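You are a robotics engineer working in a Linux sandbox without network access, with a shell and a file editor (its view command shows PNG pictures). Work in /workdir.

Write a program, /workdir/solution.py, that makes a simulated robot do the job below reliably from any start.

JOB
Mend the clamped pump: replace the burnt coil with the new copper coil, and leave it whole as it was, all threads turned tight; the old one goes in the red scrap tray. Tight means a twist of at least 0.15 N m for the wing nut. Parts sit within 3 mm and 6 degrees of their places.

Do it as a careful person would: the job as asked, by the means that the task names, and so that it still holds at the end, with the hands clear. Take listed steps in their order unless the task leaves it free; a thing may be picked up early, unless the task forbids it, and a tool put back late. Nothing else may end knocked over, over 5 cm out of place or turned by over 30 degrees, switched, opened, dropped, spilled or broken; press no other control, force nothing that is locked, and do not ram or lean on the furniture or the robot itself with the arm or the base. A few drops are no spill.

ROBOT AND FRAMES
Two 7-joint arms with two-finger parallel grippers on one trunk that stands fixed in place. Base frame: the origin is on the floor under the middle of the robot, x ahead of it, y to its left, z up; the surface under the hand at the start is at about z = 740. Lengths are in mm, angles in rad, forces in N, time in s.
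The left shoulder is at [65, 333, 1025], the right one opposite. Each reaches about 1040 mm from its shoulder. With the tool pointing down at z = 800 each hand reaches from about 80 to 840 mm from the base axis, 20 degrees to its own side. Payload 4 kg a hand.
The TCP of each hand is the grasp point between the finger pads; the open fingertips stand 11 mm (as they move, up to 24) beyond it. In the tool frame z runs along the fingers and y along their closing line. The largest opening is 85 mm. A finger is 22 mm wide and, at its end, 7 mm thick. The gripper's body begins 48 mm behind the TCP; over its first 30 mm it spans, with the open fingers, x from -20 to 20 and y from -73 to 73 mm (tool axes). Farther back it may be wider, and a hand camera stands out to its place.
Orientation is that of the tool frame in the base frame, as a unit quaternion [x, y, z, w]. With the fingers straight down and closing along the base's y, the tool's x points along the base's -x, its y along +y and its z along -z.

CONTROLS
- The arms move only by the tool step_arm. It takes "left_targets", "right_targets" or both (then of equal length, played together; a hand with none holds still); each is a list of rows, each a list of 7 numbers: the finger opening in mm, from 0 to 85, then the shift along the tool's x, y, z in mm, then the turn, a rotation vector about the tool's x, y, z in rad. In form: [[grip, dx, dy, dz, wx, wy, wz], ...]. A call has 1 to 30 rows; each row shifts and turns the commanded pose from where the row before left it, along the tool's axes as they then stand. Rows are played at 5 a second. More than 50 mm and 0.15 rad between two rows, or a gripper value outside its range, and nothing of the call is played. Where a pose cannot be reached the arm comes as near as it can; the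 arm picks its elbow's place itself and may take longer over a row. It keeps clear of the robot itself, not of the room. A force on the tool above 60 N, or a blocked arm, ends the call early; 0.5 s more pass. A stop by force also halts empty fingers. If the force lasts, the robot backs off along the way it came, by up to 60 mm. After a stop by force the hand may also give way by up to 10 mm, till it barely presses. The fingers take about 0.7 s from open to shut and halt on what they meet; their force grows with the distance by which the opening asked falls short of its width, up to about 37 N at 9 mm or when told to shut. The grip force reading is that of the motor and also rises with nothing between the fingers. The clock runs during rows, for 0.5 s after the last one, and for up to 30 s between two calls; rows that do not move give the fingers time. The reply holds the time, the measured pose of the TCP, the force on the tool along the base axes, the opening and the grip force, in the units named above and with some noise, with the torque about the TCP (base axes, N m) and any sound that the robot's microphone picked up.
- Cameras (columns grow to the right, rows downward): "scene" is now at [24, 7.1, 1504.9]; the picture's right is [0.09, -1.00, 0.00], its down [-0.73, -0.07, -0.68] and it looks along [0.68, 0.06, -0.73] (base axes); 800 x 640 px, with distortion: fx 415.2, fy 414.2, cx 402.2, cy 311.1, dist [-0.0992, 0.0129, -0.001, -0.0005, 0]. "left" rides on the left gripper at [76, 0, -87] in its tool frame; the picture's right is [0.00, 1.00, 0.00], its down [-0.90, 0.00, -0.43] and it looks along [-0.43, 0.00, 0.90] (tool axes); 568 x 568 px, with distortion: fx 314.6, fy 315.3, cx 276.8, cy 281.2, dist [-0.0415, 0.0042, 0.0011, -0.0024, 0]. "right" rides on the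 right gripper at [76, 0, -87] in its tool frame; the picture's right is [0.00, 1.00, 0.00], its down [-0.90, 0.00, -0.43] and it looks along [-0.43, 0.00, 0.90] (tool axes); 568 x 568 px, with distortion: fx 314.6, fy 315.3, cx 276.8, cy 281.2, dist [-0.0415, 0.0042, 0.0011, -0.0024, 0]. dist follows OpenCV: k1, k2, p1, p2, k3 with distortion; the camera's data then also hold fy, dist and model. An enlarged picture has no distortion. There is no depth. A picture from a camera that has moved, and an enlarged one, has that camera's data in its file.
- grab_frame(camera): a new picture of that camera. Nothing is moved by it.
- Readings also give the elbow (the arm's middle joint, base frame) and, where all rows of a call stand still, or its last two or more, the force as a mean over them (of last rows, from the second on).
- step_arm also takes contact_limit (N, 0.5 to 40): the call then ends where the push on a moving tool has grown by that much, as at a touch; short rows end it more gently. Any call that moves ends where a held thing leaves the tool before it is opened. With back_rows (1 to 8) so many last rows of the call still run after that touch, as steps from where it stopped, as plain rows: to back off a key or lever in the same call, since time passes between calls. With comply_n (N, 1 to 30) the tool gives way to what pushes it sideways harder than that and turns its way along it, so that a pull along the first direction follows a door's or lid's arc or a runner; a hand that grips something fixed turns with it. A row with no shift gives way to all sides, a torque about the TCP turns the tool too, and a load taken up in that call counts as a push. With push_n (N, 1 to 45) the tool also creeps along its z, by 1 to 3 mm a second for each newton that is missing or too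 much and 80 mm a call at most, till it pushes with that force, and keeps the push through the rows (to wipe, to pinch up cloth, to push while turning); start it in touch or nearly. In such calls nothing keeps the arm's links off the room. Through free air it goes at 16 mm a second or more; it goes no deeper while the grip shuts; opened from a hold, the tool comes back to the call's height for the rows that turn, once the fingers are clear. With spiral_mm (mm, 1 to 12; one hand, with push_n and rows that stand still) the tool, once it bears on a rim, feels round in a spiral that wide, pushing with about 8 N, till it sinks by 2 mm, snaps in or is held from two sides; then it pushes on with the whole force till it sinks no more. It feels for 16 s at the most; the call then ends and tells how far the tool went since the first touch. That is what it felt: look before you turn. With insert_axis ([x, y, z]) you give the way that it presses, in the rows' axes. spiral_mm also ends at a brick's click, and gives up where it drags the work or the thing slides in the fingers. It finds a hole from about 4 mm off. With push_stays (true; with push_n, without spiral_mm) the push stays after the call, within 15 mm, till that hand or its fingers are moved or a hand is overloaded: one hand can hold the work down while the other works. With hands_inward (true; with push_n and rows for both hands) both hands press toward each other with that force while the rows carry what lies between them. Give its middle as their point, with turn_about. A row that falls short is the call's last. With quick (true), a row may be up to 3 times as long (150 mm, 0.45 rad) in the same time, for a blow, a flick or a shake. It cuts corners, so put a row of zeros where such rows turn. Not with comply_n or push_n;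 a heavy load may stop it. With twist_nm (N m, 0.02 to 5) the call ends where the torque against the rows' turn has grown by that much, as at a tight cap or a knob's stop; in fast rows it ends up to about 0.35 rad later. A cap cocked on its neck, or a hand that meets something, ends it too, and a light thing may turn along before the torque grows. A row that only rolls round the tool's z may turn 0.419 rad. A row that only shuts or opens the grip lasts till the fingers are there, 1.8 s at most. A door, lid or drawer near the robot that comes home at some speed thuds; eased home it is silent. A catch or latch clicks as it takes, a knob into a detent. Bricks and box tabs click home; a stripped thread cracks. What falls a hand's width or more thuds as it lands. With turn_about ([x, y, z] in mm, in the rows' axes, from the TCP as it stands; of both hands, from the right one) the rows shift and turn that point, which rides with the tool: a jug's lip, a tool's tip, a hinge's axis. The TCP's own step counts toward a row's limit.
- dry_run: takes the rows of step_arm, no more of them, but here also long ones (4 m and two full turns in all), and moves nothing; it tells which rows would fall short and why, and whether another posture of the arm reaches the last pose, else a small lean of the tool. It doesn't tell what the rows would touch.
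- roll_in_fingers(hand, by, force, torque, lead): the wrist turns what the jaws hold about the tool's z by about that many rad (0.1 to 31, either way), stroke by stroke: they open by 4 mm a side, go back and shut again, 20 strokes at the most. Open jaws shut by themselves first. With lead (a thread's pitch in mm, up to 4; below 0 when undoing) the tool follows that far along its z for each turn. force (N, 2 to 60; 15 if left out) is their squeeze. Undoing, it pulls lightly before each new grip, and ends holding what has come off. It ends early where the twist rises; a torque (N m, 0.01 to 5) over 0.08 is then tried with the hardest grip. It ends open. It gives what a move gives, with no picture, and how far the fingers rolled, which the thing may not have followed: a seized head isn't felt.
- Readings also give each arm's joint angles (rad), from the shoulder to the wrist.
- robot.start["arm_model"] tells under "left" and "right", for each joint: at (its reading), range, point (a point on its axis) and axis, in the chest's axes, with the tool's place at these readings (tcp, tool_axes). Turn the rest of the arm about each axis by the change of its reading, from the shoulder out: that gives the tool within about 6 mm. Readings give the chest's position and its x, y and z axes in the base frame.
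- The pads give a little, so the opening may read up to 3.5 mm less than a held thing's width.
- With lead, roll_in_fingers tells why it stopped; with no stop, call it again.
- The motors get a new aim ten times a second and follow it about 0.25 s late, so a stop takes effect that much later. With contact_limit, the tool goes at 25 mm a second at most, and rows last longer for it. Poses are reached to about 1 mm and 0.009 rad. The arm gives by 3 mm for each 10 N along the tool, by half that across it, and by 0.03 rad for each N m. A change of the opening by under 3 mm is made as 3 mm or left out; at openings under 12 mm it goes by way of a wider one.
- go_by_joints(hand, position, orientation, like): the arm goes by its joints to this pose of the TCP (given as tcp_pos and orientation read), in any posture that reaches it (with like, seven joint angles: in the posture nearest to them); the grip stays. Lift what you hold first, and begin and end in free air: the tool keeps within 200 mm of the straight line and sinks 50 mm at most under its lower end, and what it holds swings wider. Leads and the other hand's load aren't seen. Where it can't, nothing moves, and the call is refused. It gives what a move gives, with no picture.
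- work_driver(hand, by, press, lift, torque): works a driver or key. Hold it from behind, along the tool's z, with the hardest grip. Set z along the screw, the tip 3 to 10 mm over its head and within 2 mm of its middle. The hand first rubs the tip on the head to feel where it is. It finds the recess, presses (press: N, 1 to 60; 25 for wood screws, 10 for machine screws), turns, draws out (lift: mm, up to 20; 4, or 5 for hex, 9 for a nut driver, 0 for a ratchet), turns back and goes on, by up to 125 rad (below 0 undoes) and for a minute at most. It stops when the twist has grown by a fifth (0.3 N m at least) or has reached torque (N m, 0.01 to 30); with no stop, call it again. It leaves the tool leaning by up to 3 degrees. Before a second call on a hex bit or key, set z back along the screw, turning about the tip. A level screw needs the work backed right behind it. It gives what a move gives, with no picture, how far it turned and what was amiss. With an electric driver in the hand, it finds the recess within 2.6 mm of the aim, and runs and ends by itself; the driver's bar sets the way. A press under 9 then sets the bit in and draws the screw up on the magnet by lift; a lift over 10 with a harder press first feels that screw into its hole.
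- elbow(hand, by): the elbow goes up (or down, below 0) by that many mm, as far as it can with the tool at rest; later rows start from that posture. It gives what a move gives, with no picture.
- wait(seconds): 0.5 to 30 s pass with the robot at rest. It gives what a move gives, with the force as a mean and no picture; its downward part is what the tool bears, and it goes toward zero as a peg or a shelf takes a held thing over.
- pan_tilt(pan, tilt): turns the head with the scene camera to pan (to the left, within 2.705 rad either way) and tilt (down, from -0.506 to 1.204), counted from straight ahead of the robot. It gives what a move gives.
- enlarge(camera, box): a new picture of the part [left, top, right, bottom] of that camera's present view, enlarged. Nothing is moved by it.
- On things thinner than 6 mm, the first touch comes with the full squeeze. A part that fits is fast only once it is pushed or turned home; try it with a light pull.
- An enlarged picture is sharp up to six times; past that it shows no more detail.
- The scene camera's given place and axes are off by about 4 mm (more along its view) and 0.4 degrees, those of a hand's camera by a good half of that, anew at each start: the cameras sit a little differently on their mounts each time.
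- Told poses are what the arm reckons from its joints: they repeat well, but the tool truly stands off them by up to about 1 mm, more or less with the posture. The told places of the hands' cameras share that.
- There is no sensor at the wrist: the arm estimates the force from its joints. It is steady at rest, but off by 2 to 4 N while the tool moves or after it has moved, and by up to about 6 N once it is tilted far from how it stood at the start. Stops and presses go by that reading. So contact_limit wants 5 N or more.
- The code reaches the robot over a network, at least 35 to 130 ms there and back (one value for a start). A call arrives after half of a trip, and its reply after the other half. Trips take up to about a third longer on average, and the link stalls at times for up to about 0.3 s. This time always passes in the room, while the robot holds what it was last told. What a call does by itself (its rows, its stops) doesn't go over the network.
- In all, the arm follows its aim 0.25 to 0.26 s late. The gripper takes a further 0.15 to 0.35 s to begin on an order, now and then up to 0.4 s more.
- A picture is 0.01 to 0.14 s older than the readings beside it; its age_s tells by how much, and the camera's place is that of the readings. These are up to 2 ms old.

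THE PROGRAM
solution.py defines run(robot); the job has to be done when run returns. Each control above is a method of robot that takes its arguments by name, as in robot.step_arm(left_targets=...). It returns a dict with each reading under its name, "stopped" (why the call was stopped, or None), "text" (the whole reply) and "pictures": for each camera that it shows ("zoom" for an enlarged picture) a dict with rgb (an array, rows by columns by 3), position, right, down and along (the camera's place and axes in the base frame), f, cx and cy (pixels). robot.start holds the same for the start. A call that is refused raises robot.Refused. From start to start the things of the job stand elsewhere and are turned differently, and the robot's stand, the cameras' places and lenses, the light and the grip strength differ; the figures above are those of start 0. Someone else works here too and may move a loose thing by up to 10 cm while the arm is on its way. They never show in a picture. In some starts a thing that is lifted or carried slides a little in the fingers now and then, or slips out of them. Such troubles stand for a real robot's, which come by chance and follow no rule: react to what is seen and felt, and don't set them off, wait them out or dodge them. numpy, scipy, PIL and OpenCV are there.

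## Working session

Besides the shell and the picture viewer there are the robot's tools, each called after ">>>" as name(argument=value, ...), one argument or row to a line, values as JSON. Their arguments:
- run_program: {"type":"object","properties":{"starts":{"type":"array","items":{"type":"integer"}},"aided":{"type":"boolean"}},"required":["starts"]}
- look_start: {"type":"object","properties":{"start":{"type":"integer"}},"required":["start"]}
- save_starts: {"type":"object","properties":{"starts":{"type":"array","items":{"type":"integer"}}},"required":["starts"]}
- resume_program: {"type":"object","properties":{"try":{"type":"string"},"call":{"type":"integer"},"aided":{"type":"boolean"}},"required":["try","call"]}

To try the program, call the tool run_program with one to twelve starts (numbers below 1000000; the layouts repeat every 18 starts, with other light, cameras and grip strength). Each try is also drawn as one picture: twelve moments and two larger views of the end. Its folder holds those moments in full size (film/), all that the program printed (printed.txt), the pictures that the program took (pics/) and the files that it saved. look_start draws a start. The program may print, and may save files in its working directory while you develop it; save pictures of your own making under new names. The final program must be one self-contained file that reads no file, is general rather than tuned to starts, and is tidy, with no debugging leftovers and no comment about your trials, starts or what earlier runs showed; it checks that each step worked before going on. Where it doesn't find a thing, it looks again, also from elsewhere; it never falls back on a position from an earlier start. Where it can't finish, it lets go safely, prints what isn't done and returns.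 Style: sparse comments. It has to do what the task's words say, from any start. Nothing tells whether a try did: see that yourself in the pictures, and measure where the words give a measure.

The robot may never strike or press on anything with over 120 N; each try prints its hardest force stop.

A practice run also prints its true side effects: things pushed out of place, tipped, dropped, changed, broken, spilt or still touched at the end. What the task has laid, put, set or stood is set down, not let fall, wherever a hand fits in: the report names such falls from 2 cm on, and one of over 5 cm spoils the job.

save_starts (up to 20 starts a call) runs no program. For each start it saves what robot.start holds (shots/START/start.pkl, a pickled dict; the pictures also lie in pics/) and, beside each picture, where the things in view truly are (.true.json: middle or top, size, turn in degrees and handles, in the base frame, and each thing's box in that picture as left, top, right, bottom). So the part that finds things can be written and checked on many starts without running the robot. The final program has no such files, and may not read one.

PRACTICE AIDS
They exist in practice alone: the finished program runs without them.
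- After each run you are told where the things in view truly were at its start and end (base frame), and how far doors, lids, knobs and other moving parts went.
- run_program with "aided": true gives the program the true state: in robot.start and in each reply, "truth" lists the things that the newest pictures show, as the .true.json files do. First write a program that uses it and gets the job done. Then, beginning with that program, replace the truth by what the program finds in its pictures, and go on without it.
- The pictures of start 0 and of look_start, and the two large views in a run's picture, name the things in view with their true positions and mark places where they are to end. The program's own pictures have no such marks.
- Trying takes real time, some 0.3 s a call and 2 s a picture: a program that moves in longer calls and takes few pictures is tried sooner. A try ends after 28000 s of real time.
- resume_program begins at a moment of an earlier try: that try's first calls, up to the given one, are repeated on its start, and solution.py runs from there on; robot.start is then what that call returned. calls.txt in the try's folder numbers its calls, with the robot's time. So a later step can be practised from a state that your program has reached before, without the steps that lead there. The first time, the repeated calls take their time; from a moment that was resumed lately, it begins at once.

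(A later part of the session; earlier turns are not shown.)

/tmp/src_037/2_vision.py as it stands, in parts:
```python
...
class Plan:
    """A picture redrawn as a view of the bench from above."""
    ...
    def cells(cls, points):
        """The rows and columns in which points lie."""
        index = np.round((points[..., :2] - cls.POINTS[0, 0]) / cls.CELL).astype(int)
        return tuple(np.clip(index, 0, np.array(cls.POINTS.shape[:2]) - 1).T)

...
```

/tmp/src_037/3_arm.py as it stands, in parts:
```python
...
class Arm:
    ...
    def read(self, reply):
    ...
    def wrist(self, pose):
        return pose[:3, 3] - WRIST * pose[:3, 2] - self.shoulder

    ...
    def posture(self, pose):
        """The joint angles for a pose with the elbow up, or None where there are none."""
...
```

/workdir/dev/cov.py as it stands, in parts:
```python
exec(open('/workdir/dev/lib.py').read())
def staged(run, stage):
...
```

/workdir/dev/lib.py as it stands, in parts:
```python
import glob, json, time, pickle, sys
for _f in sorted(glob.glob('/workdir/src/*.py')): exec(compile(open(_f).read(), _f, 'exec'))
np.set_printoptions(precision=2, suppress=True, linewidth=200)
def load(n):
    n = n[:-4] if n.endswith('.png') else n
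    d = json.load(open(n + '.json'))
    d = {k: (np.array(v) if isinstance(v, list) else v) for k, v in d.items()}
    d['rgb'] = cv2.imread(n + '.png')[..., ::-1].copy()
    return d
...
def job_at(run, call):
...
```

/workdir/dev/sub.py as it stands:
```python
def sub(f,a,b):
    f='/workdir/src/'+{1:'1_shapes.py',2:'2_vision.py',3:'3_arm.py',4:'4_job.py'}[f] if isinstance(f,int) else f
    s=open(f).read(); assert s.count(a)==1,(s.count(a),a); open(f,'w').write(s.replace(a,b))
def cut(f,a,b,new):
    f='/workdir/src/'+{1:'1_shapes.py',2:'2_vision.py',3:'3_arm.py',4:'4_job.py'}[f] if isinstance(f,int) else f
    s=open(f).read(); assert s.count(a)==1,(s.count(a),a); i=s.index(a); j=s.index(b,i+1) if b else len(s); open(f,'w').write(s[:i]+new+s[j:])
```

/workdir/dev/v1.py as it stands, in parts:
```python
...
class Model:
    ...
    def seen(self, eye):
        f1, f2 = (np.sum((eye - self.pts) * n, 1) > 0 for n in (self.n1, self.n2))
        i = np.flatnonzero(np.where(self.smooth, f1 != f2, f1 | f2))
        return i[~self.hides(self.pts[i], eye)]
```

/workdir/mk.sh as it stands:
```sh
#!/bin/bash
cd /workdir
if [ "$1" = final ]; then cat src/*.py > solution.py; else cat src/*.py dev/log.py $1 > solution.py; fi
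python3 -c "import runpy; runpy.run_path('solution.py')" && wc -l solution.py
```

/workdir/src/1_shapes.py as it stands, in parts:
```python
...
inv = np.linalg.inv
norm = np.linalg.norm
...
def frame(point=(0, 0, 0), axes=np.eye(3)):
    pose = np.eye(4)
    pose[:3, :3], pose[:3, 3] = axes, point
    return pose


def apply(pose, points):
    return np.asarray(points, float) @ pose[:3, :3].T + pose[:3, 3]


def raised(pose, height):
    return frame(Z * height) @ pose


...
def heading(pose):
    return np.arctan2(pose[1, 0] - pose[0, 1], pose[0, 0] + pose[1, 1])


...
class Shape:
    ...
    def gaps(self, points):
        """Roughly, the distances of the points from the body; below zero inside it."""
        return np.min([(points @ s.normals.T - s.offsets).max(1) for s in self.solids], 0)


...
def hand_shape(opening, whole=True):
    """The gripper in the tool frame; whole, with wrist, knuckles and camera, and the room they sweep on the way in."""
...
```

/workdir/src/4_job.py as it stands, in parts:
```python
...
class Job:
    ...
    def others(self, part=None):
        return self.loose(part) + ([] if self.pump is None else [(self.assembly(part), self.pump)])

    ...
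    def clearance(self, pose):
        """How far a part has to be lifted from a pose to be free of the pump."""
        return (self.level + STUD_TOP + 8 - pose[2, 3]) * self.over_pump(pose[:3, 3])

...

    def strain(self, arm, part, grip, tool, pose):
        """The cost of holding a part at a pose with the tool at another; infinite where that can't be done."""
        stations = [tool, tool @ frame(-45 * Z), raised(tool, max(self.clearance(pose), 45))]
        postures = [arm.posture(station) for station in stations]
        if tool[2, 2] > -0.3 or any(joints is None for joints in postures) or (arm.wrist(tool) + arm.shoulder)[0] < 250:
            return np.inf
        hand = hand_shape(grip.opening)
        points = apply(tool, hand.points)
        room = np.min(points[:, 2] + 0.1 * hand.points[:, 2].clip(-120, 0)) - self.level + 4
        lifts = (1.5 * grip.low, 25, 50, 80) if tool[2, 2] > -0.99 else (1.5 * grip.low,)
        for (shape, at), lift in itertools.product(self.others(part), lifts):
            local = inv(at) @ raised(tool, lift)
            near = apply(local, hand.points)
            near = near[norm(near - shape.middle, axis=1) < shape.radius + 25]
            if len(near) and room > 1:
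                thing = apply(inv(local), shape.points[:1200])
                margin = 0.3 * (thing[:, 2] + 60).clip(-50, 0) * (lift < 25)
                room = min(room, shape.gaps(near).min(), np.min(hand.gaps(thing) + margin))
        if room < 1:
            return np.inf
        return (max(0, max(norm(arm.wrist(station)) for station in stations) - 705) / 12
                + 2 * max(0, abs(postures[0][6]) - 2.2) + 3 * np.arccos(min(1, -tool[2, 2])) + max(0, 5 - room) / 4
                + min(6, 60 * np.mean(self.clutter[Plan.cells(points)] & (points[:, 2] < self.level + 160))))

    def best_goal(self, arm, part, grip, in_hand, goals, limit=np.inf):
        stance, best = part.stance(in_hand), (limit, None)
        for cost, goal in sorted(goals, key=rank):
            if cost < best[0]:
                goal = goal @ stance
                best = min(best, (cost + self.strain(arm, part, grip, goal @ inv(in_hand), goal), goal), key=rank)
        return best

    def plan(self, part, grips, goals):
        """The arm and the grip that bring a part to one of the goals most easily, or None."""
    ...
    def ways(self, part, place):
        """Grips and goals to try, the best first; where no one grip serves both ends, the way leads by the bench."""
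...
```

```bash
cd /workdir; python3 - <<'E'
exec(open('/workdir/dev/sub.py').read())
cut(4, '    def strain(self, arm, part, grip, tool, pose):', '    def best_goal(self', '''    def room(self, part, hand, tool):
        """How near a hand comes to anything but the part; its far end needs a wider berth."""
        least = np.inf
        for shape, at in self.others(part):
            near = apply(inv(at) @ tool, hand.points)
            near = near[norm(near - shape.middle, axis=1) < shape.radius + 25]
            if len(near) and least > 0:
                thing = apply(inv(tool) @ at, shape.points[:1200])
                berth = 0.3 * (-60 - thing[:, 2]).clip(0, 50)
                least = min(least, shape.gaps(near).min(), np.min(hand.gaps(thing) - berth))
        return least

    def strain(self, arm, part, grip, tool, pose):
        """The cost of holding a part at a pose with the tool at another; infinite where that can't be done."""
        stations = [tool, tool @ frame(-45 * Z), raised(tool, max(self.clearance(pose), 45))]
        postures = [arm.posture(station) for station in stations]
        if tool[2, 2] > -0.3 or any(joints is None for joints in postures) or (arm.wrist(tool) + arm.shoulder)[0] < 250:
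            return np.inf
        hand, tilt = hand_shape(grip.opening), np.arccos(min(1, -tool[2, 2]))
        points = apply(tool, hand.points)
        room = min(np.min(points[:, 2] + 0.1 * hand.points[:, 2].clip(-120, 0)) - self.level + 4,
                   self.room(part, hand, raised(tool, 1.5 * grip.low)))
        if room < 1:
            return np.inf
        overhung = tilt > 0.1 and any(self.room(part, hand, raised(tool, lift)) < 0 for lift in (25, 50, 80))
        return (max(0, max(norm(arm.wrist(station)) for station in stations) - 705) / 12
                + 2 * max(0, abs(postures[0][6]) - 2.2) + 3 * tilt + max(0, 5 - room) / 4 + 6 * overhung
                + min(6, 60 * np.mean(self.clutter[Plan.cells(points)] & (points[:, 2] < self.level + 160))))

''')
E
./mk.sh; cat > /tmp/c.py <<'E'
import sys, glob, json, time, pickle
src = sys.argv[1]
code = open('/workdir/dev/lib.py').read().replace("'/workdir/src/*.py'", repr(src + '/*.py'))
exec(code)
out = {}
t=time.time()
for run in sorted(glob.glob('/workdir/runs/032_*') + glob.glob('/workdir/runs/033_start4[89]') + glob.glob('/workdir/runs/033_start5*')):
    run = run.split('/')[-1]; seen = set()
    for f in sorted(glob.glob('/workdir/runs/%s/state*.pkl' % run)):
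        st = pickle.load(open(f, 'rb')); step = st['step']
        if step in seen or not step: continue
        seen.add(step)
        job = job_at(run, int(f[-8:-4]))
        todo = {1: (job.nuts[0], 'bench'), 2: (job.nuts[1], 'bench'), 3: (job.cover, 'bench'), 4: (job.housing, 'bench'), 5: (job.bridge, 'bench'), 7: (job.burnt, 'tray'), 8: (job.new, 'seat'), 9: (job.bridge, 'seat'), 10: (job.housing, 'seat'), 12: (job.cover, 'seat'), 13: (job.nuts[0], 'seat'), 14: (job.nuts[1], 'seat')}.get(step)
        if not todo or todo[0].pose is None: continue
        part, place = todo
        for k, (grips, place, goals) in enumerate(job.ways(part, place)):
            c = job.plan(part, grips, goals)
            if c: break
        if c:
            cost, goal = job.best_goal(c[0], part, c[1], inv(c[1].pose), goals)
            out[run + ' ' + str(step) + ' ' + part.name] = (k, c[0].side, part.kind.grips.index(c[1]) if c[1] in part.kind.grips else -1, round(cost, 1), np.round(goal[:2, 3]).tolist(), round(np.degrees(heading(goal))))
        else: out[run + ' ' + str(step) + ' ' + part.name] = None
json.dump(out, open(sys.argv[2], 'w')); print(len(out), time.time()-t)
E
python3 /tmp/c.py /tmp/src_037 /tmp/old.json & python3 /tmp/c.py /workdir/src /tmp/new.json; wait; python3 - <<'E'
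import json
a,b=json.load(open('/tmp/old.json')),json.load(open('/tmp/new.json'))
n=0
for k in a:
    if a[k]!=b[k]: n+=1; print(k,a[k],b[k]) if n<30 else 0
print(n,len(a))
E
```

```text
1835 solution.py
204 68.34186673164368
204 70.62201452255249
032_start36 7 burnt coil [0, 'left', 2, 0.9, [731.0, -19.0], 60] [0, 'left', 2, 1.0, [731.0, -19.0], 60]
032_start37 7 burnt coil [0, 'left', 5, 0.1, [622.0, -23.0], 123] [0, 'left', 5, 0.0, [622.0, -23.0], 123]
032_start37 8 new coil [0, 'left', 5, 1.2, [668.0, 180.0], 0] [0, 'left', 5, 1.3, [668.0, 180.0], 0]
032_start37 9 terminal bridge [0, 'left', 0, 0.3, [668.0, 200.0], 0] [0, 'left', 0, 0.2, [668.0, 200.0], 0]
032_start39 7 burnt coil [0, 'left', 5, 0.0, [547.0, 54.0], -97] [0, 'left', 5, 0.0, [547.0, 54.0], -67]
032_start40 7 burnt coil [0, 'left', 5, 0.2, [532.0, -36.0], -132] [0, 'left', 0, 0.2, [532.0, -36.0], -42]
032_start40 8 new coil [0, 'left', 2, 0.7, [667.0, 80.0], 0] [0, 'left', 2, 0.8, [667.0, 80.0], 0]
032_start41 7 burnt coil [0, 'right', 0, 0.0, [500.0, -76.0], 76] [0, 'right', 0, 0.0, [500.0, -76.0], 106]
032_start42 7 burnt coil [0, 'left', 2, 2.1, [660.0, -70.0], 105] [0, 'left', 2, 2.3, [660.0, -70.0], 105]
032_start42 8 new coil [0, 'left', 5, 0.3, [668.0, 79.0], 0] [0, 'left', 0, 0.9, [668.0, 79.0], 180]
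032_start42 9 terminal bridge [0, 'left', 0, 0.0, [668.0, 101.0], 0] [0, 'left', 0, 0.3, [668.0, 101.0], 0]
032_start43 7 burnt coil [0, 'left', 2, 1.1, [615.0, -165.0], 23] [0, 'left', 2, 1.4, [615.0, -165.0], 53]
032_start44 7 burnt coil [0, 'left', 2, 0.8, [672.0, -69.0], 90] [0, 'left', 2, 1.5, [672.0, -69.0], 60]
032_start44 8 new coil [0, 'left', 0, 0.4, [618.0, 129.0], 0] [0, 'left', 0, 0.6, [618.0, 129.0], 0]
032_start44 9 terminal bridge [0, 'left', 0, 0.0, [618.0, 150.0], 0] [0, 'left', 0, 0.2, [618.0, 150.0], 0]
032_start45 8 new coil [0, 'left', 2, 0.7, [668.0, 77.0], 0] [0, 'left', 0, 0.0, [668.0, 77.0], -180]
032_start46 7 burnt coil [1, 'left', 5, 3.1, [635.0, 285.0], -45] [1, 'left', 0, 3.1, [635.0, 285.0], 0]
032_start47 7 burnt coil [0, 'left', 5, 0.2, [645.0, -2.0], -89] [0, 'left', 5, 0.5, [645.0, -2.0], -89]
033_start48 7 burnt coil [0, 'right', 5, 0.5, [722.0, -210.0], -30] [0, 'right', 5, 0.4, [722.0, -210.0], -30]
033_start48 8 new coil [0, 'right', 0, 0.9, [668.0, -21.0], -180] [0, 'right', 0, 1.3, [668.0, -21.0], -180]
033_start48 9 terminal bridge [0, 'right', 1, 1.2, [668.0, 0.0], 0] [0, 'right', 1, 1.0, [668.0, 0.0], 0]
033_start49 7 burnt coil [0, 'left', 2, 2.1, [691.0, -98.0], 76] [0, 'left', 2, 2.3, [691.0, -98.0], 76]
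033_start50 7 burnt coil [0, 'left', 2, 0.9, [622.0, -139.0], 35] [0, 'left', 2, 1.1, [622.0, -139.0], 95]
033_start50 8 new coil [0, 'left', 2, 1.6, [669.0, 79.0], 0] [0, 'left', 2, 1.7, [669.0, 79.0], 0]
033_start50 9 terminal bridge [0, 'left', 0, 0.6, [669.0, 100.0], 0] [0, 'left', 0, 0.9, [669.0, 100.0], 0]
033_start50 10 rotor housing [0, 'left', 0, 0.3, [669.0, 100.0], 0] [0, 'left', 0, 0.6, [669.0, 100.0], 0]
033_start51 7 burnt coil [0, 'left', 5, 0.0, [484.0, 15.0], 114] [0, 'left', 5, 0.0, [484.0, 15.0], -96]
033_start51 8 new coil [0, 'right', 0, 0.7, [619.0, 29.0], 0] [0, 'right', 0, 1.1, [619.0, 29.0], 0]
033_start51 9 terminal bridge [0, 'left', 0, 0.6, [619.0, 51.0], 0] [0, 'left', 0, 0.9, [619.0, 51.0], 0]
35 204
```

```bash
cd /workdir && cat mk.sh && wc -l src/*.py && awk 'length > 120 {print FILENAME": "FNR": "length}' src/*.py; diff -r src /tmp/src_037 | head -400
```

```text
#!/bin/bash
cd /workdir
if [ "$1" = final ]; then cat src/*.py > solution.py; else cat src/*.py dev/log.py $1 > solution.py; fi
python3 -c "import runpy; runpy.run_path('solution.py')" && wc -l solution.py
  273 src/1_shapes.py
  300 src/2_vision.py
  149 src/3_arm.py
  971 src/4_job.py
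 1693 total
diff -r src/1_shapes.py /tmp/src_037/1_shapes.py
256c256
<     """The gripper in the tool frame; whole, with wrist, knuckles and camera, and the room they sweep on the way in."""
---
>     """The gripper in the tool frame; whole, with its camera and the wrist."""
261,265c261
<                    box(80, 0, 22, 20, -185, -76), box(50, 0, 25, 48, -185, -140)]
<         wide = max(half + 31, 62 + half / 5)
<         knuckles = np.array([(half + 31, tip - 50), (wide, tip - 85 - half / 3), (wide, -140)])
<         prisms += [Prism(np.r_[knuckles, [(half + 12, -140), (half + 12, tip - 50)]] * [s, 1], -13.5, 13.5).at(ACROSS_X)
<                    for s in BOTH]
---
>                    box(80, 0, 22, 20, -120, -76), box(50, 0, 25, 48, -185, -140)]
diff -r src/4_job.py /tmp/src_037/4_job.py
58c58
<                 [(90, 0), (90, 17), (90, -17), (105, 0), (120, 0), (68, 38), (68, -38), (46, 90), (20, 90), (180, 0)],
---
>                 [(90, 0), (90, 17), (90, -17), (105, 0), (120, 0), (68, 38), (68, -38), (46, 90), (180, 0)],
109,110c109,110
<     def makeshift_grip(self, point, depth, axes):
<         """A grip at a point of the part, no deeper than its floor allows; None if it is no good."""
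---
>     def makeshift_grip(self, point, axes):
>         """The deepest grip at a point of the part, with the tool at these axes; None if it is no good."""
113c113
<         depth = min(depth, (apply(self.pose, point)[2] - floor - sag - 0.3) / -(up @ axes[:, 2]))
---
>         depth = min(10, (apply(self.pose, point)[2] - floor - sag - 0.3) / -(up @ axes[:, 2]))
129c129
<         grips, holds = [], [(0.4, 10), (0.8, 10), (1.1, 10), (1.45, 10), (1.45, 4), (1.85, 3)]
---
>         grips = []
132c132
<             for pitch, (share, depth) in itertools.product(np.arange(-3, 4) * 0.28, holds):
---
>             for pitch, share in itertools.product(np.arange(-3, 4) * 0.28, (0.4, 0.8, 1.1, 1.45)):
134c134
<                 grips.append(self.makeshift_grip(Z * share * self.shape.middle[2], depth, tool))
---
>                 grips.append(self.makeshift_grip(Z * share * self.shape.middle[2], tool))
200,201c200,201
<     def over_pump(self, points, margin=0):
<         return (np.abs(apply(inv(self.pump), points)[..., :2]) - margin < (55, 85)).all(-1)
---
>     def over_pump(self, points):
>         return (np.abs(apply(inv(self.pump), points)[..., :2]) < (55, 85)).all(-1)
537,548d536
<     def room(self, part, hand, tool):
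<         """How near a hand comes to anything but the part; its far end needs a wider berth."""
<         least = np.inf
<         for shape, at in self.others(part):
<             near = apply(inv(at) @ tool, hand.points)
<             near = near[norm(near - shape.middle, axis=1) < shape.radius + 25]
<             if len(near) and least > 0:
<                 thing = apply(inv(tool) @ at, shape.points[:1200])
<                 berth = 0.3 * (-60 - thing[:, 2]).clip(0, 50)
<                 least = min(least, shape.gaps(near).min(), np.min(hand.gaps(thing) - berth))
<         return least
< 
555c543
<         hand, tilt = hand_shape(grip.opening), np.arccos(min(1, -tool[2, 2]))
---
>         hand = hand_shape(grip.opening)
557,558c545,553
<         room = min(np.min(points[:, 2] + 0.1 * hand.points[:, 2].clip(-120, 0)) - self.level + 4,
<                    self.room(part, hand, raised(tool, 1.5 * grip.low)))
---
>         room = np.min(points[:, 2] + 0.1 * hand.points[:, 2].clip(-120, 0)) - self.level + 4
>         for (shape, at), back in itertools.product(self.others(part), (0, 35, 70) if tool[2, 2] > -0.95 else (0,)):
>             local = inv(at) @ tool @ frame(-back * Z)
>             near = apply(local, hand.points)
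>             near = near[norm(near - shape.middle, axis=1) < shape.radius + 25]
>             if len(near) and room > 1:
>                 thing = apply(inv(local), shape.points[:1200])
>                 margin = 0.3 * (thing[:, 2] + 60).clip(-50, 0)
>                 room = min(room, shape.gaps(near).min(), np.min(hand.gaps(thing) + margin))
561d555
<         overhung = tilt > 0.1 and any(self.room(part, hand, raised(tool, lift)) < 0 for lift in (25, 50, 80))
563c557
<                 + 2 * max(0, abs(postures[0][6]) - 2.2) + 3 * tilt + max(0, 5 - room) / 4 + 6 * overhung
---
>                 + 2 * max(0, abs(postures[0][6]) - 2.2) + 3 * np.arccos(min(1, -tool[2, 2])) + max(0, 5 - room) / 4
589,590c583
<         goals = self.goals(part, place)
<         usual = [grip for grip in part.kind.grips if lean(part.pose) < 0.7 and part.tried.count(grip) < 2]
---
>         goals, usual = self.goals(part, place), part.kind.grips if lean(part.pose) < 0.7 else []
638c631,632
<         part.tried.append(grip)
---
>         if grip.flaw:
>             part.tried.append(grip)
660,661d653
<         if not grip.flaw:
<             part.tried.remove(grip)
879,880c871
<     def persist(self, part, stage):
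<         """Repeat a stage till it tells that the part is done, finding whatever gets lost on the way."""
---
>     def deliver(self, part, place):
887c878,879
<                 if stage():
---
>                 there = part.place == place and not (place == 'bench' and self.over_tray(part.middle))
>                 if there and not (place == 'seat' and part.slack):
888a881,882
>                 if not (self.tighten(part) if there else self.carry(part, place)):
>                     self.make_room(part)
893,910d886
<     def deliver(self, part, place):
<         def stage():
<             there = part.place == place and not (place == 'bench' and self.over_tray(part.middle))
<             done = there and not (place == 'seat' and part.slack)
<             if not (done or (self.tighten(part) if there else self.carry(part, place))):
<                 self.make_room(part)
<             return done
< 
<         self.persist(part, stage)
< 
<     def clear_stand(self):
<         """Fetch away what has fallen by the stand, while that is bare enough for a hand to get at it."""
<         def stage():
<             return not (self.over_pump(part.middle, part.shape.radius) and self.carry(part, 'bench'))
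< 
<         for part in (*self.nuts, self.cover, self.housing, self.bridge):
<             self.persist(part, stage)
< 
943d918
<                 ('clear the stand', self.clear_stand),
```

```bash
cd /workdir && ./mk.sh final && sed -n 1,480p src/4_job.py
```

```text
1693 solution.py


# ------------------------------------------------------------------- parts

BENCH_LEVEL = 740.0
THREAD_PITCH, THREAD_TURNS, WING = 1.0, 6.1, 3.2
STROKE_END, TIGHT = 1.7, 0.15
SEEN, CLEARLY_SEEN, ATTEMPTS = 0.4, 0.52, 20
FLAT, ASKEW = (4, 4, 0.2, 0.002, 0.002, 0.1), (3, 3, 2.5, 0.07, 0.07, 0.08)
ALONG_X, ALONG_Y = (PI / 2, -PI / 2), (0.0, PI)
HALF_TURN = frame(axes=turn(Z * PI))
PAD = np.array([(x, 0, -z) for x in fan(12.5, 1.25) for z in np.r_[-1:4:0.45, 4.5:28:1.3]])
PAD_INSET = np.minimum(11 - np.abs(PAD[:, 0]), -PAD[:, 2])
PAD_CORE = PAD_INSET > 1


class Grip:
    """A way to hold a part: the fingers shut round a point of it, and their tips reach on by depth.

    Its flaw is a cost for a poor hold; with a low grip the tips touch what the part lies on.
    """

    def __init__(self, width, opening, point, depth, axes, flaw=0.0):
        self.width, self.opening, self.point, self.flaw, self.low = width, opening, point, flaw, False
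        self.pose = frame(point - axes[:, 2] * (fingertip(width) - depth), axes)


class Kind:
    """What is known of a sort of part.

    Its sides are the lean and roll, in degrees, of the ways it may lie; from a lean below steady it rights itself.
    """

    def __init__(self, shape, tint, grips=(), sides=(), symmetric=True, body=None, steady=0.5):
        self.shape, self.tint, self.grips, self.steady = shape, tint, grips, steady
        self.sides = [turn(X * tilt) @ turn(Z * roll) for tilt, roll in np.radians(sides)]
        self.symmetric, self.body = symmetric, body or shape


def usual_grips(width, opening, height, depth, yaws, pitches=(0.0,)):
    return [Grip(width, opening, Z * height, depth, downward(yaw, pitch)) for yaw in yaws for pitch in pitches]


COIL_GRIPS = usual_grips(38, 56, 19, 5, ALONG_X, fan(0.4, 0.2)) + usual_grips(34, 52, 19, 5, ALONG_Y, fan(0.4, 0.2))
KINDS = {
    'tray': Kind(TRAY, 'red', body=TRAY_WALLS),
    'coil': Kind(COIL, 'red', COIL_GRIPS, [(90, 0), (90, 90)], body=COIL_BODY),
    'burnt': Kind(BURNT_COIL, 'dark', COIL_GRIPS, [(90, 0), (90, 90)], body=COIL_BODY),
    'bridge': Kind(BRIDGE, 'blue', usual_grips(34, 56, 4.5, 3, ALONG_X), [(15, 0), (15, 90), (35, 90), (90, 0)]),
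    'ring': Kind(RING, 'red', usual_grips(53, 68, 4, 2.5, ALONG_X + ALONG_Y), [(15, 0)]),
    'housing': Kind(HOUSING, 'dark', usual_grips(56, 75, 27, 9, ALONG_X),
                    [(26, 0), (180, 0)] + [(tilt, roll) for tilt in (58, 90, 147) for roll in (75, 90, 105)],
                    steady=0.25),
    'cover': Kind(COVER, 'pale', usual_grips(28, 50, 34, 8, ALONG_X + ALONG_Y),
                  [(28, 52), (28, 128), (132, 39), (132, 141), (180, 0)]
                  + [(tilt, roll) for tilt in (90, 120) for roll in range(-120, -59, 15)], symmetric=False),
    'nut': Kind(NUT, 'pale', usual_grips(WING, 18, 14, 2.8, ALONG_Y),
                [(90, 0), (90, 17), (90, -17), (105, 0), (120, 0), (68, 38), (68, -38), (46, 90), (20, 90), (180, 0)],
                steady=0.66),
}


class Part:
    """A loose thing.

    Its seat is in the pump's frame, and entry is how far above that it first meets the pump.
    Its place is 'seat', 'pump' (on it, but not seated), 'bench', 'tray', 'hand' or None (lost).
    """

    def __init__(self, name, kind, seat=None, entry=0.0):
        self.name, self.kind, self.shape = name, KINDS[kind], KINDS[kind].shape
        self.seat, self.entry = frame(seat or (0, 0, 0)), entry
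        self.place = 'seat' if seat else None
        self.pose = self.in_hand = self.grip = None
        self.unscrewed, self.slack, self.tried = 0.0, False, []

    @property
    def middle(self):
        return apply(self.pose, self.shape.middle)

    def bottom(self, pose):
        return apply(pose, self.kind.body.points)[:, 2].min()

    def found_at(self, pose, place):
        """Of two poses that look alike, the one that is turned less from the last is taken."""
        poses = [pose, pose @ HALF_TURN] if self.kind.symmetric else [pose]
        last = pose if self.pose is None else self.pose
        self.pose, self.place = min(poses, key=lambda other: norm(rotvec(inv(last) @ other))), place

    def pinch(self, tips):
        """The grip that comes of shutting the fingers with their tips at a pose; None if it would twist the part."""
        pad, line = apply(tips, PAD), tips[:3, 1]
        faces = [40 - self.kind.body.entry(pad + 40 * s * line, -s * line[None], 0).min(0) for s in BOTH]
        back, front = (face[PAD_CORE].max() for face in faces)
        if not 2 < back + front < 70:
            return None
        a, b = (PAD[PAD_CORE & (face > face[PAD_CORE].max() - 0.4)] for face in faces)
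        skew = norm(np.maximum(a.min(0) - b.max(0), b.min(0) - a.max(0)).clip(0)) / (back + front)
        brink = faces[0].max() + faces[1].max() - back - front
        if skew > 0.33 or brink > 3:
            return None
        middle = (a.mean(0) + b.mean(0)) * Z / 2 + Y * (front - back) / 2
        point = apply(tips, middle)
        inset = min(PAD_INSET[face > face[PAD_CORE].max() - 1.2].max() for face in faces)
        flaw = (4 * brink + 5 * skew + 10 / inset + 5 / np.sqrt(min(len(a), len(b)))
                + norm(point - self.shape.middle) / 15)
        return Grip(back + front, round(back + front + 12), point, -middle[2], tips[:3, :3], flaw)

    def makeshift_grip(self, point, depth, axes):
        """A grip at a point of the part, no deeper than its floor allows; None if it is no good."""
        up, floor = self.pose[2, :3], self.bottom(self.pose)
        sag = np.abs(up @ axes[:, :2]) @ (11, self.shape.radius / 2 + 10)
        depth = min(depth, (apply(self.pose, point)[2] - floor - sag - 0.3) / -(up @ axes[:, 2]))
        grip = self.pinch(frame(point + depth * axes[:, 2], axes))
        if grip is None:
            return None
        hands = [hand_shape(opening, False) for opening in (round(grip.width + 3), grip.opening)]
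        height = min(apply(self.pose @ grip.pose, hand.points)[:, 2].min() for hand in hands) - floor
        points = apply(inv(grip.pose), self.kind.body.points[:800])
        grip.low = height < 1.2
        return grip if height > 0 and all(hand.gaps(points).min() > 0 for hand in hands) else None

    def makeshift_grips(self):
        """Grips at any slant, for a part that lies on its side, far away or hemmed in."""
        axes, rounds = self.pose[:3, :3], [turn(Z * angle) for angle in np.arange(24) * PI / 12]
        lines = [axes @ spin @ X for spin in rounds]
        if lean(self.pose) > 0.3:
            lines += [spin @ unit(np.cross(Z, axes[:, 2])) for spin in rounds]
        grips, holds = [], [(0.4, 10), (0.8, 10), (1.1, 10), (1.45, 10), (1.45, 4), (1.85, 3)]
        for line in (line for line in lines if abs(line[2]) < 0.62):
            across = unit(np.cross(Z, line))
            for pitch, (share, depth) in itertools.product(np.arange(-3, 4) * 0.28, holds):
                tool = axes.T @ np.c_[across, line, np.cross(across, line)] @ turn(Y * pitch)
                grips.append(self.makeshift_grip(Z * share * self.shape.middle[2], depth, tool))
        return [grip for grip in grips if grip]

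    def stance(self, in_hand):
        """How the part stands when it is let go: as nearly upright as the hand can tip it."""
        angle = slant(inv(in_hand)) * (abs(in_hand[1, 2]) < 0.7)
        axes = downward(0, np.clip(angle, -0.6, np.clip(angle - 0.3, 0.6, 1.2))) @ in_hand[:3, :3]
        pose = frame(axes=turn(-Z * heading(axes)) @ axes if lean(axes) > 0.25 else np.eye(3))
        return raised(pose, -self.bottom(pose))

    def drawback(self, grip):
        """The cost of a grip that is poor, leaves the part leaning, or is like one that has been tried."""
        alike = sum(norm(rotvec(inv(old.pose) @ grip.pose)) < 0.4 for old in self.tried)
        angle = lean(self.stance(inv(grip.pose)))
        return grip.flaw + 3 * angle + 7 * (angle > self.kind.steady) + 1.5 * alike

    def held_well(self):
        slide = self.grip.pose @ self.in_hand
        return norm(apply(slide, self.grip.point) - self.grip.point) < 9 and norm(rotvec(slide)) < 0.2


# --------------------------------------------------------------------- job

class Job:
    def __init__(self, robot):
        self.robot, self.troubles = robot, (Failure, Mishap, robot.Refused)
        self.arms = [Arm(robot, 'left'), Arm(robot, 'right')]
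        self.scene = Camera(robot, 'scene')
        self.nuts = [Part('right wing nut', 'nut', (0, -STUD_Y, 118), 9),
                     Part('left wing nut', 'nut', (0, STUD_Y, 118), 9)]
        self.cover = Part('cover', 'cover', (0, 0, 112), 15)
        self.ring = Part('seal ring', 'ring', (0, 0, 104.3), 21)
        self.housing = Part('rotor housing', 'housing', (0, 0, 73), 31)
        self.bridge = Part('terminal bridge', 'bridge', (0, 0, 62), 28)
        self.burnt = Part('burnt coil', 'burnt', (0, -LEG_Y, 24), 66)
        self.sound = Part('sound coil', 'coil', (0, LEG_Y, 24))
        self.new = Part('new coil', 'coil', entry=66)
        self.tray = Part('scrap tray', 'tray')
        self.parts = [*self.nuts, self.cover, self.housing, self.bridge, self.burnt, self.sound, self.new, self.tray]
        self.pump = self.bare = self.clutter = None
        self.level = BENCH_LEVEL
        self.assemblies = {}

    # ---- what is where

    def assembly(self, without=None):
        """The stand with the parts that sit on it, as one shape; the nuts are left out."""
        seated = [p for p in self.parts if p.place == 'seat' and p is not without and p not in self.nuts]
        key = tuple((p.shape, p.seat[1, 3]) for p in seated)
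        if key not in self.assemblies:
            self.assemblies[key] = joined([(STAND, np.eye(4))] + [(p.shape, p.seat) for p in seated])
        return self.assemblies[key]

    def loose(self, without=None):
        return [(p.kind.body, p.pose) for p in self.parts if p is not without and p.pose is not None
                and p.place is not None and (p.place != 'seat' or p in self.nuts)]

    def others(self, part=None):
        return self.loose(part) + ([] if self.pump is None else [(self.assembly(part), self.pump)])

    def set_pump(self, pose):
        self.pump = raised(levelled(pose), self.level - pose[2, 3])
        for part in self.parts:
            if part.place == 'seat':
                part.pose = raised(self.pump @ part.seat, THREAD_PITCH * part.unscrewed)

    def over_pump(self, points, margin=0):
        return (np.abs(apply(inv(self.pump), points)[..., :2]) - margin < (55, 85)).all(-1)

    def over_tray(self, points):
        return bool(self.tray.place) and (np.abs(apply(inv(self.tray.pose), points)[..., :2]) < (60, 45)).all(-1)

    def floor(self, points):
        """The height of what lies under points: the bench, the pump's plate or the tray's floor."""
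        return self.level + PLATE * self.over_pump(points) + TRAY_FLOOR * self.over_tray(points)

    def standing(self, part, pose):
        floor = self.level if part is self.tray else self.floor(apply(pose, part.shape.middle))
        return raised(pose, floor - part.bottom(pose))

    def grounded(self, shot, part, pose):
        """A picture tells little of distance, so a part is slid along the line of sight till it rests."""
        points, sight = apply(pose, part.kind.body.points), apply(pose, part.shape.middle) - shot.eye
        rise = np.max(self.floor(points) - points[:, 2])
        return frame(sight * rise / sight[2]) @ pose if -70 < rise * part.shape.radius < 160 else pose

    def clearance(self, pose):
        """How far a part has to be lifted from a pose to be free of the pump."""
        return (self.level + STUD_TOP + 8 - pose[2, 3]) * self.over_pump(pose[:3, 3])

    def shot(self, arm, point=None, radius=None):
        return arm.camera.shot(point, radius, [arm.body()])

    # ---- seeing

    def candidates(self, wide, part, tried):
        """Where a picture has a part's colour; new things on what was bare bench come first."""
        around = (self.pump if part.pose is None else part.pose)[:2, 3]
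        height, radius = self.level + max(part.shape.middle[2], PLATE + 1), part.shape.radius
        plan = Plan(wide, height)
        mask = tinted(plan.rgb, part.kind.tint) & plan.shown & (norm(Plan.POINTS - around, axis=2) < 480)
        for shift in grid(3, 4):
            points = np.c_[Plan.POINTS[mask], np.full(mask.sum(), height)] + shift
            mask[mask] = ~wide.blocked(points, self.others(part))
        doubts = [(norm(place - around) + 200 * self.clutter[Plan.cells(place)] + 800 * max(0, 0.4 - contrast)
                   + 200 * sum(norm(place - old) < radius for old in tried), place)
                  for place, contrast in plan.patches(mask, 1.2 * radius, 0.08)]
        return [np.r_[place, height] for _, place in sorted(doubts, key=rank)[:7]]

    def fit(self, shot, part, poses, shifts, step, play, keep=4):
        """Match a part; if its two ends differ, the other way round is tried too."""
        best = match(shot, part.shape, poses, shifts, step, play, self.others(part), keep=keep)
        if not part.kind.symmetric:
            other = match(shot, part.shape, [best[1] @ HALF_TURN], grid(1, 1), step, play, self.others(part), keep=1)
            best = max(best, other, key=rank)
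        return best

    def review(self, wide):
        """Measure the larger things on the bench anew; a falling part may have nudged them."""
        for part in self.parts:
            if (part.place == 'bench' and part not in self.nuts and lean(part.pose) < 0.05
                    and wide.scale(part.middle) > 0.8 and wide.inside(wide.project(part.middle), 40)):
                poses = [spun(part.pose, angle) for angle in fan(0.2, 0.1)]
                merit, pose = self.fit(wide, part, poses, grid(10, 2), 2, FLAT)
                if merit > CLEARLY_SEEN:
                    part.pose = pose

    def hunt(self, camera, blockers, part, tried):
        """Look closely at the likely places of a part; gives the merit and the pose of the best fit."""
        radius, step = part.shape.radius, max(1.5, part.shape.radius / 20)
        turns = np.arange(0, 2 * PI, 2 * step / radius)
        upright = (turns[turns < PI] if part.kind.symmetric else turns, [np.eye(3)])
        stances = [(FLAT, *upright)]
        if part.pose is not None and part.kind.sides:
            stances += [(ASKEW, *upright), (ASKEW, turns, part.kind.sides)]
        best, wide = (0.0, None), camera.shot(blockers=blockers)
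        self.review(wide)
        for point in self.candidates(wide, part, tried):
            tried.append(point[:2])
            shot = camera.shot(point, 1.6 * radius + 25, blockers)
            shifts = grid(0.5 * radius + 15, step)
            shifts[:, 2] = (self.floor(point + shifts) - self.floor(point)) * (part is not self.tray)
            for play, angles, sides in stances:
                if best[0] < 0.72:
                    poses = [self.standing(part, frame(point, turn(Z * angle) @ side) @ frame(-part.shape.middle))
                             for angle in angles for side in sides]
                    best = max(best, self.fit(shot, part, poses, shifts, step, play, keep=8), key=rank)
            if best[0] > CLEARLY_SEEN:
                break
        return best

    def hover(self, arm, roll=0.0):
        self.bring(arm)
        self.travel(arm, arm.within_reach(arm.facing(apply(self.pump, 200 * Z), roll * arm.sign)))

    def hunt_on_pump(self, arm, part):
        """Look for a part on or over its seat, where it may sit askew."""
        self.hover(arm, 1.5)
        self.refit_pump(arm)
        seat = self.pump @ part.seat
        middle = apply(seat, part.shape.middle)
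        shot = self.shot(arm, middle + Z * part.entry / 2, part.shape.radius + part.entry / 2 + 15)
        turns = fan(0.35, 0.07) if part in (self.cover, self.housing) else fan(PI / 2, 0.12)
        poses = [nudged(spun(seat, angle), 0, tilt, middle) for tilt in grid(0.24, 0.12) for angle in turns]
        shifts = np.concatenate([grid(8, 2) + Z * height for height in np.arange(-2, part.entry + 5, 2)])
        return self.fit(shot, part, poses, shifts, 2.0, ASKEW, keep=12)

    def search(self, part):
        """Find a part that isn't where it was thought to be, from one place after another."""
        around = self.pump if part.pose is None else part.pose
        offsets = [(0, 0), (-110, 0), (90, 0), (0, 200), (0, -200), (-200, 250), (-200, -250), (100, 160), (100, -160)]
        part.place, best, tried = None, (SEEN, None, None), []
        if part is self.housing:  # a fall may have shaken the ring off
            part.shape = BARE_HOUSING
        for i, offset in enumerate(offsets[2 * (part.pose is None):]):
            point = np.r_[around[:2, 3] + offset, self.level + 250]
            arm = min(self.arms, key=lambda a: norm(point - a.shoulder) + 200 * a.resting - 1e4 * bool(a.load))
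            self.bring(arm)
            if not arm.load:
                arm.open_to(85.0)
            if i == 0 and part.pose is not None and part.entry and apart(around, self.pump @ part.seat) < 60:
                best = max(best, (*self.hunt_on_pump(arm, part), 'pump'), key=rank)
            if best[0] < CLEARLY_SEEN:
                self.travel(arm, arm.within_reach(arm.facing(point, (0, 1.3, -1.3)[i % 3])))
                best = max(best, (*self.hunt(arm.camera, [arm.body()], part, tried), 'bench'), key=rank)
            if best[0] > CLEARLY_SEEN:
                break
        if best[1] is None:
            raise Failure(f'the {part.name} is nowhere to be seen')
        part.found_at(*best[1:])
        if part not in self.nuts and self.seated(part):
            part.place = 'seat'

    def seated(self, part):
        offset = inv(self.pump @ part.seat) @ part.pose
        yaw = wrap(2 * heading(offset)) / 2 if part.kind.symmetric else heading(offset)
        return norm(offset[:3, 3]) < 2.5 and lean(offset) < 0.05 and (abs(yaw) < 0.1 or part is self.ring)

    def find_pump(self):
        shape = self.assembly()
        plan = Plan(self.scene.shot(), self.level + 10)
        places = [place for place, _ in plan.patches(tinted(plan.rgb, 'blue'), 130, 0.08)]
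        for place in sorted(places, key=lambda place: norm(place - (600, 0)))[:10]:
            shot = self.scene.shot(np.r_[place, self.level + 60], 170)
            poses = [frame((*place, self.level), turn(Z * angle)) for angle in np.arange(0, 2 * PI, PI / 30)]
            merit, pose = match(shot, shape, poses, grid(65, 3.5), 3.5, (5, 5, 2, 0.003, 0.003, 0.1), keep=6)
            if merit > SEEN:
                return pose
        return None

    def survey(self):
        for arm in self.arms:
            self.rest(arm)
        pan, tilt = self.robot.start['head pan, tilt']
        for swing in (0, 0.5, -0.5, 1.0, -1.0):
            if swing:
                self.robot.pan_tilt(pan=pan + swing, tilt=tilt)
            pose = self.find_pump()
            if pose is not None:
                break
        else:
            raise Failure('the pump is nowhere to be seen')
        self.set_pump(pose)
        wide = self.scene.shot()
        plan = Plan(wide, self.level)
        self.bare = cv2.medianBlur(plan.bare(self.pump[:3, 3] - 150 * X).astype(np.uint8), 3)
        self.clutter = (self.bare == 0) & plan.shown & (norm(Plan.POINTS - self.pump[:2, 3], axis=2) < 550)
        for part in (self.tray, self.new):
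            merit, pose = self.hunt(self.scene, [], part, [])
            if merit > SEEN:
                part.found_at(pose, 'bench')
        points = np.c_[Plan.POINTS[self.clutter], np.full(self.clutter.sum(), self.level)]
        self.clutter[self.clutter] = ~wide.blocked(points, self.others())
        for part in (self.tray, self.new):
            if part.place is None:
                self.search(part)

    def calibrate(self, arm):
        """Learn how the hand's camera sits from views of the pump from all sides."""
        arm.open_to(85.0)
        shape, shots, fits = self.assembly(), [], []
        middle = apply(self.pump, 85 * Z)
        for roll, pitch in ((1.8, 0), (0, 0), (-1.8, 0), (-2.2, -0.5)):
            tool = arm.facing(middle, roll * arm.sign) @ frame(axes=turn(Y * pitch))
            camera = tool @ HAND_CAMERA
            tool = frame(middle - 250 * camera[:3, 2] - camera[:3, 3]) @ tool
            self.travel(arm, arm.within_reach(raised(tool, max(0, self.headroom(arm, tool)))))
            arm.play(STILL)
            shots.append(self.shot(arm, middle, 125))
            poses = [spun(self.pump, angle) for angle in (0, -0.05, 0.05)]
            merit, pose = match(shots[-1], shape, poses, grid(16, 2), 2, (4, 4, 3, 0.003, 0.003, 0.05), self.loose())
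            if merit < 0.8 * SEEN:
                raise Mishap('the pump does not show as it should')
            self.set_pump(pose)
            shots[-1].blockers += self.loose()
            fits.append(pose)
        arm.camera.mount, pose = calibrate(shots, shape, fits)
        self.set_pump(pose)
        arm.level = pose[2, 3]

    def refit_pump(self, arm, without=None):
        """The arm's error changes with its posture, so the pump is measured anew before work on it."""
        shot = self.shot(arm, apply(self.pump, 60 * Z), 115)
        shape = self.assembly(without)
        others = self.loose() + ([(without.shape, without.pose)] if without and without.place == 'seat' else [])
        merit, pose = match(shot, shape, [self.pump], grid(4, 1), 1.5, (1.5, 1.5, 0.05, 0, 0, 0.003), others, keep=1)
        if merit > SEEN:
            self.set_pump(pose)

    def look(self, arm, part):
        """Measure a part from where the hand is; False where it isn't there."""
        if part.place == 'seat':
            self.refit_pump(arm, part)
        shot = self.shot(arm, part.middle, part.shape.radius + 18)

        def near(pose, turns, reach, step, play):
            return self.fit(shot, part, [spun(pose, angle) for angle in turns], grid(reach, step), step, play)

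        if part.place == 'seat' and part in self.nuts:
            best = near(part.pose, np.arange(0, PI, 0.08), 1, 1, (0.5, 0.5, 0.5, 0.005, 0.005, 0.1))
        elif part.place == 'seat':
            best = near(part.pose, [0], 3, 1, (1, 1, 0.5, 0.01, 0.01, 0.03))
        elif part.place == 'pump':
            best = near(part.pose, [0], 4, 1, ASKEW)
        else:
            best = (0.0, None)
            if lean(part.pose) < 0.3:
                best = near(self.standing(part, levelled(part.pose)), fan(0.3, 0.075), 15, 1.5, FLAT)
            if best[0] < 0.6 or lean(part.pose) > 0.03:
                merit, pose = near(part.pose, fan(0.3, 0.075), 15, 1.5, ASKEW)
                best = max(best, (0.9 * merit, self.grounded(shot, part, pose)), key=rank)
        if best[0] > SEEN:
            part.pose = best[1]
        return best[0] > SEEN

    def look_at_load(self, arm):
        """Measure how the part lies in the fingers, where it may have slid or turned; True if it shows."""
        part, axes = arm.load, arm.pose[:3, :3]
        if part in self.nuts:  # the pads hide it
            return True
        gripped = arm.pose @ inv(part.grip.pose)
        shot = self.shot(arm, apply(gripped, part.shape.middle) + 8 * axes[:, 2], part.shape.radius + 18)
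        shifts = grid(21, 1.5, axes[:, 0], axes[:, 2]) + 10 * axes[:, 2]
        twists = fan(0.25, 0.05) if part in (self.cover, self.housing) else [0]
        best = (SEEN, None)
        for spins in ([(0, a, b) for a in fan(0.25, 0.06) for b in twists], np.outer(fan(1.6, 0.06), Y)):
            poses = [nudged(gripped, 0, axes @ spin, apply(gripped, part.grip.point)) for spin in spins]
            fit = match(shot, part.shape, poses, shifts, 1.5, (1, 0.4, 1, 0.01, 0.03, 0.03), (), axes, keep=10)
            best = max(best, fit, key=rank)
            if best[0] > CLEARLY_SEEN:
                break
        if best[1] is not None:
            part.pose, part.in_hand = best[1], inv(arm.pose) @ best[1]
        return best[1] is not None

    # ---- getting about

    def headroom(self, arm, tool):
        """How far a tool pose has to be raised for the hand and its load to pass over the pump."""
        lowest = apply(tool, hand_shape(round(min(arm.width, 85))).points)[:, 2].min()
        if arm.load:
            lowest = min(lowest, apply(tool @ arm.load.in_hand, arm.load.shape.points)[:, 2].min())
        return self.level + (self.assembly().points[:, 2].max() if self.pump is not None else 200) + 12 - lowest

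    def travel(self, arm, target):
        """Go to a pose by a way that leads over all things on the bench, with room for a load to slide."""
        way = [target]
        if apart(arm.pose, target) + 80 * norm(rotvec(inv(arm.pose) @ target)) > 15:
            up, down = (Z * max(0, self.headroom(arm, pose) + 18 * bool(arm.load)) for pose in (arm.pose, target))
            way = [arm.toward(arm.pose, up), arm.within_reach(frame(up) @ arm.pose),
                   arm.within_reach(frame(down) @ target), arm.toward(target, down), target]
        for pose in way:
            if arm.error(pose) > 4:
                low = self.headroom(arm, pose) > 1 and pose[2, 3] < arm.pose[2, 3]
                arm.move(pose, 15.0 if low else 25.0 if arm.load else 40.0)
        arm.settle(target, 3.0)

    def rise(self, arm):
        if self.pump is not None:
            lift = max(0, self.headroom(arm, arm.pose))
            self.travel(arm, arm.toward(arm.pose, Z * lift))
            self.travel(arm, arm.within_reach(raised(arm.pose, max(0, self.headroom(arm, arm.pose)) + 70)))

    def rest(self, arm):
        if not arm.resting:
            self.rise(arm)
            arm.jump(arm.facing(np.array([270, 520 * arm.sign, self.level + 340]), 0.0))
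```

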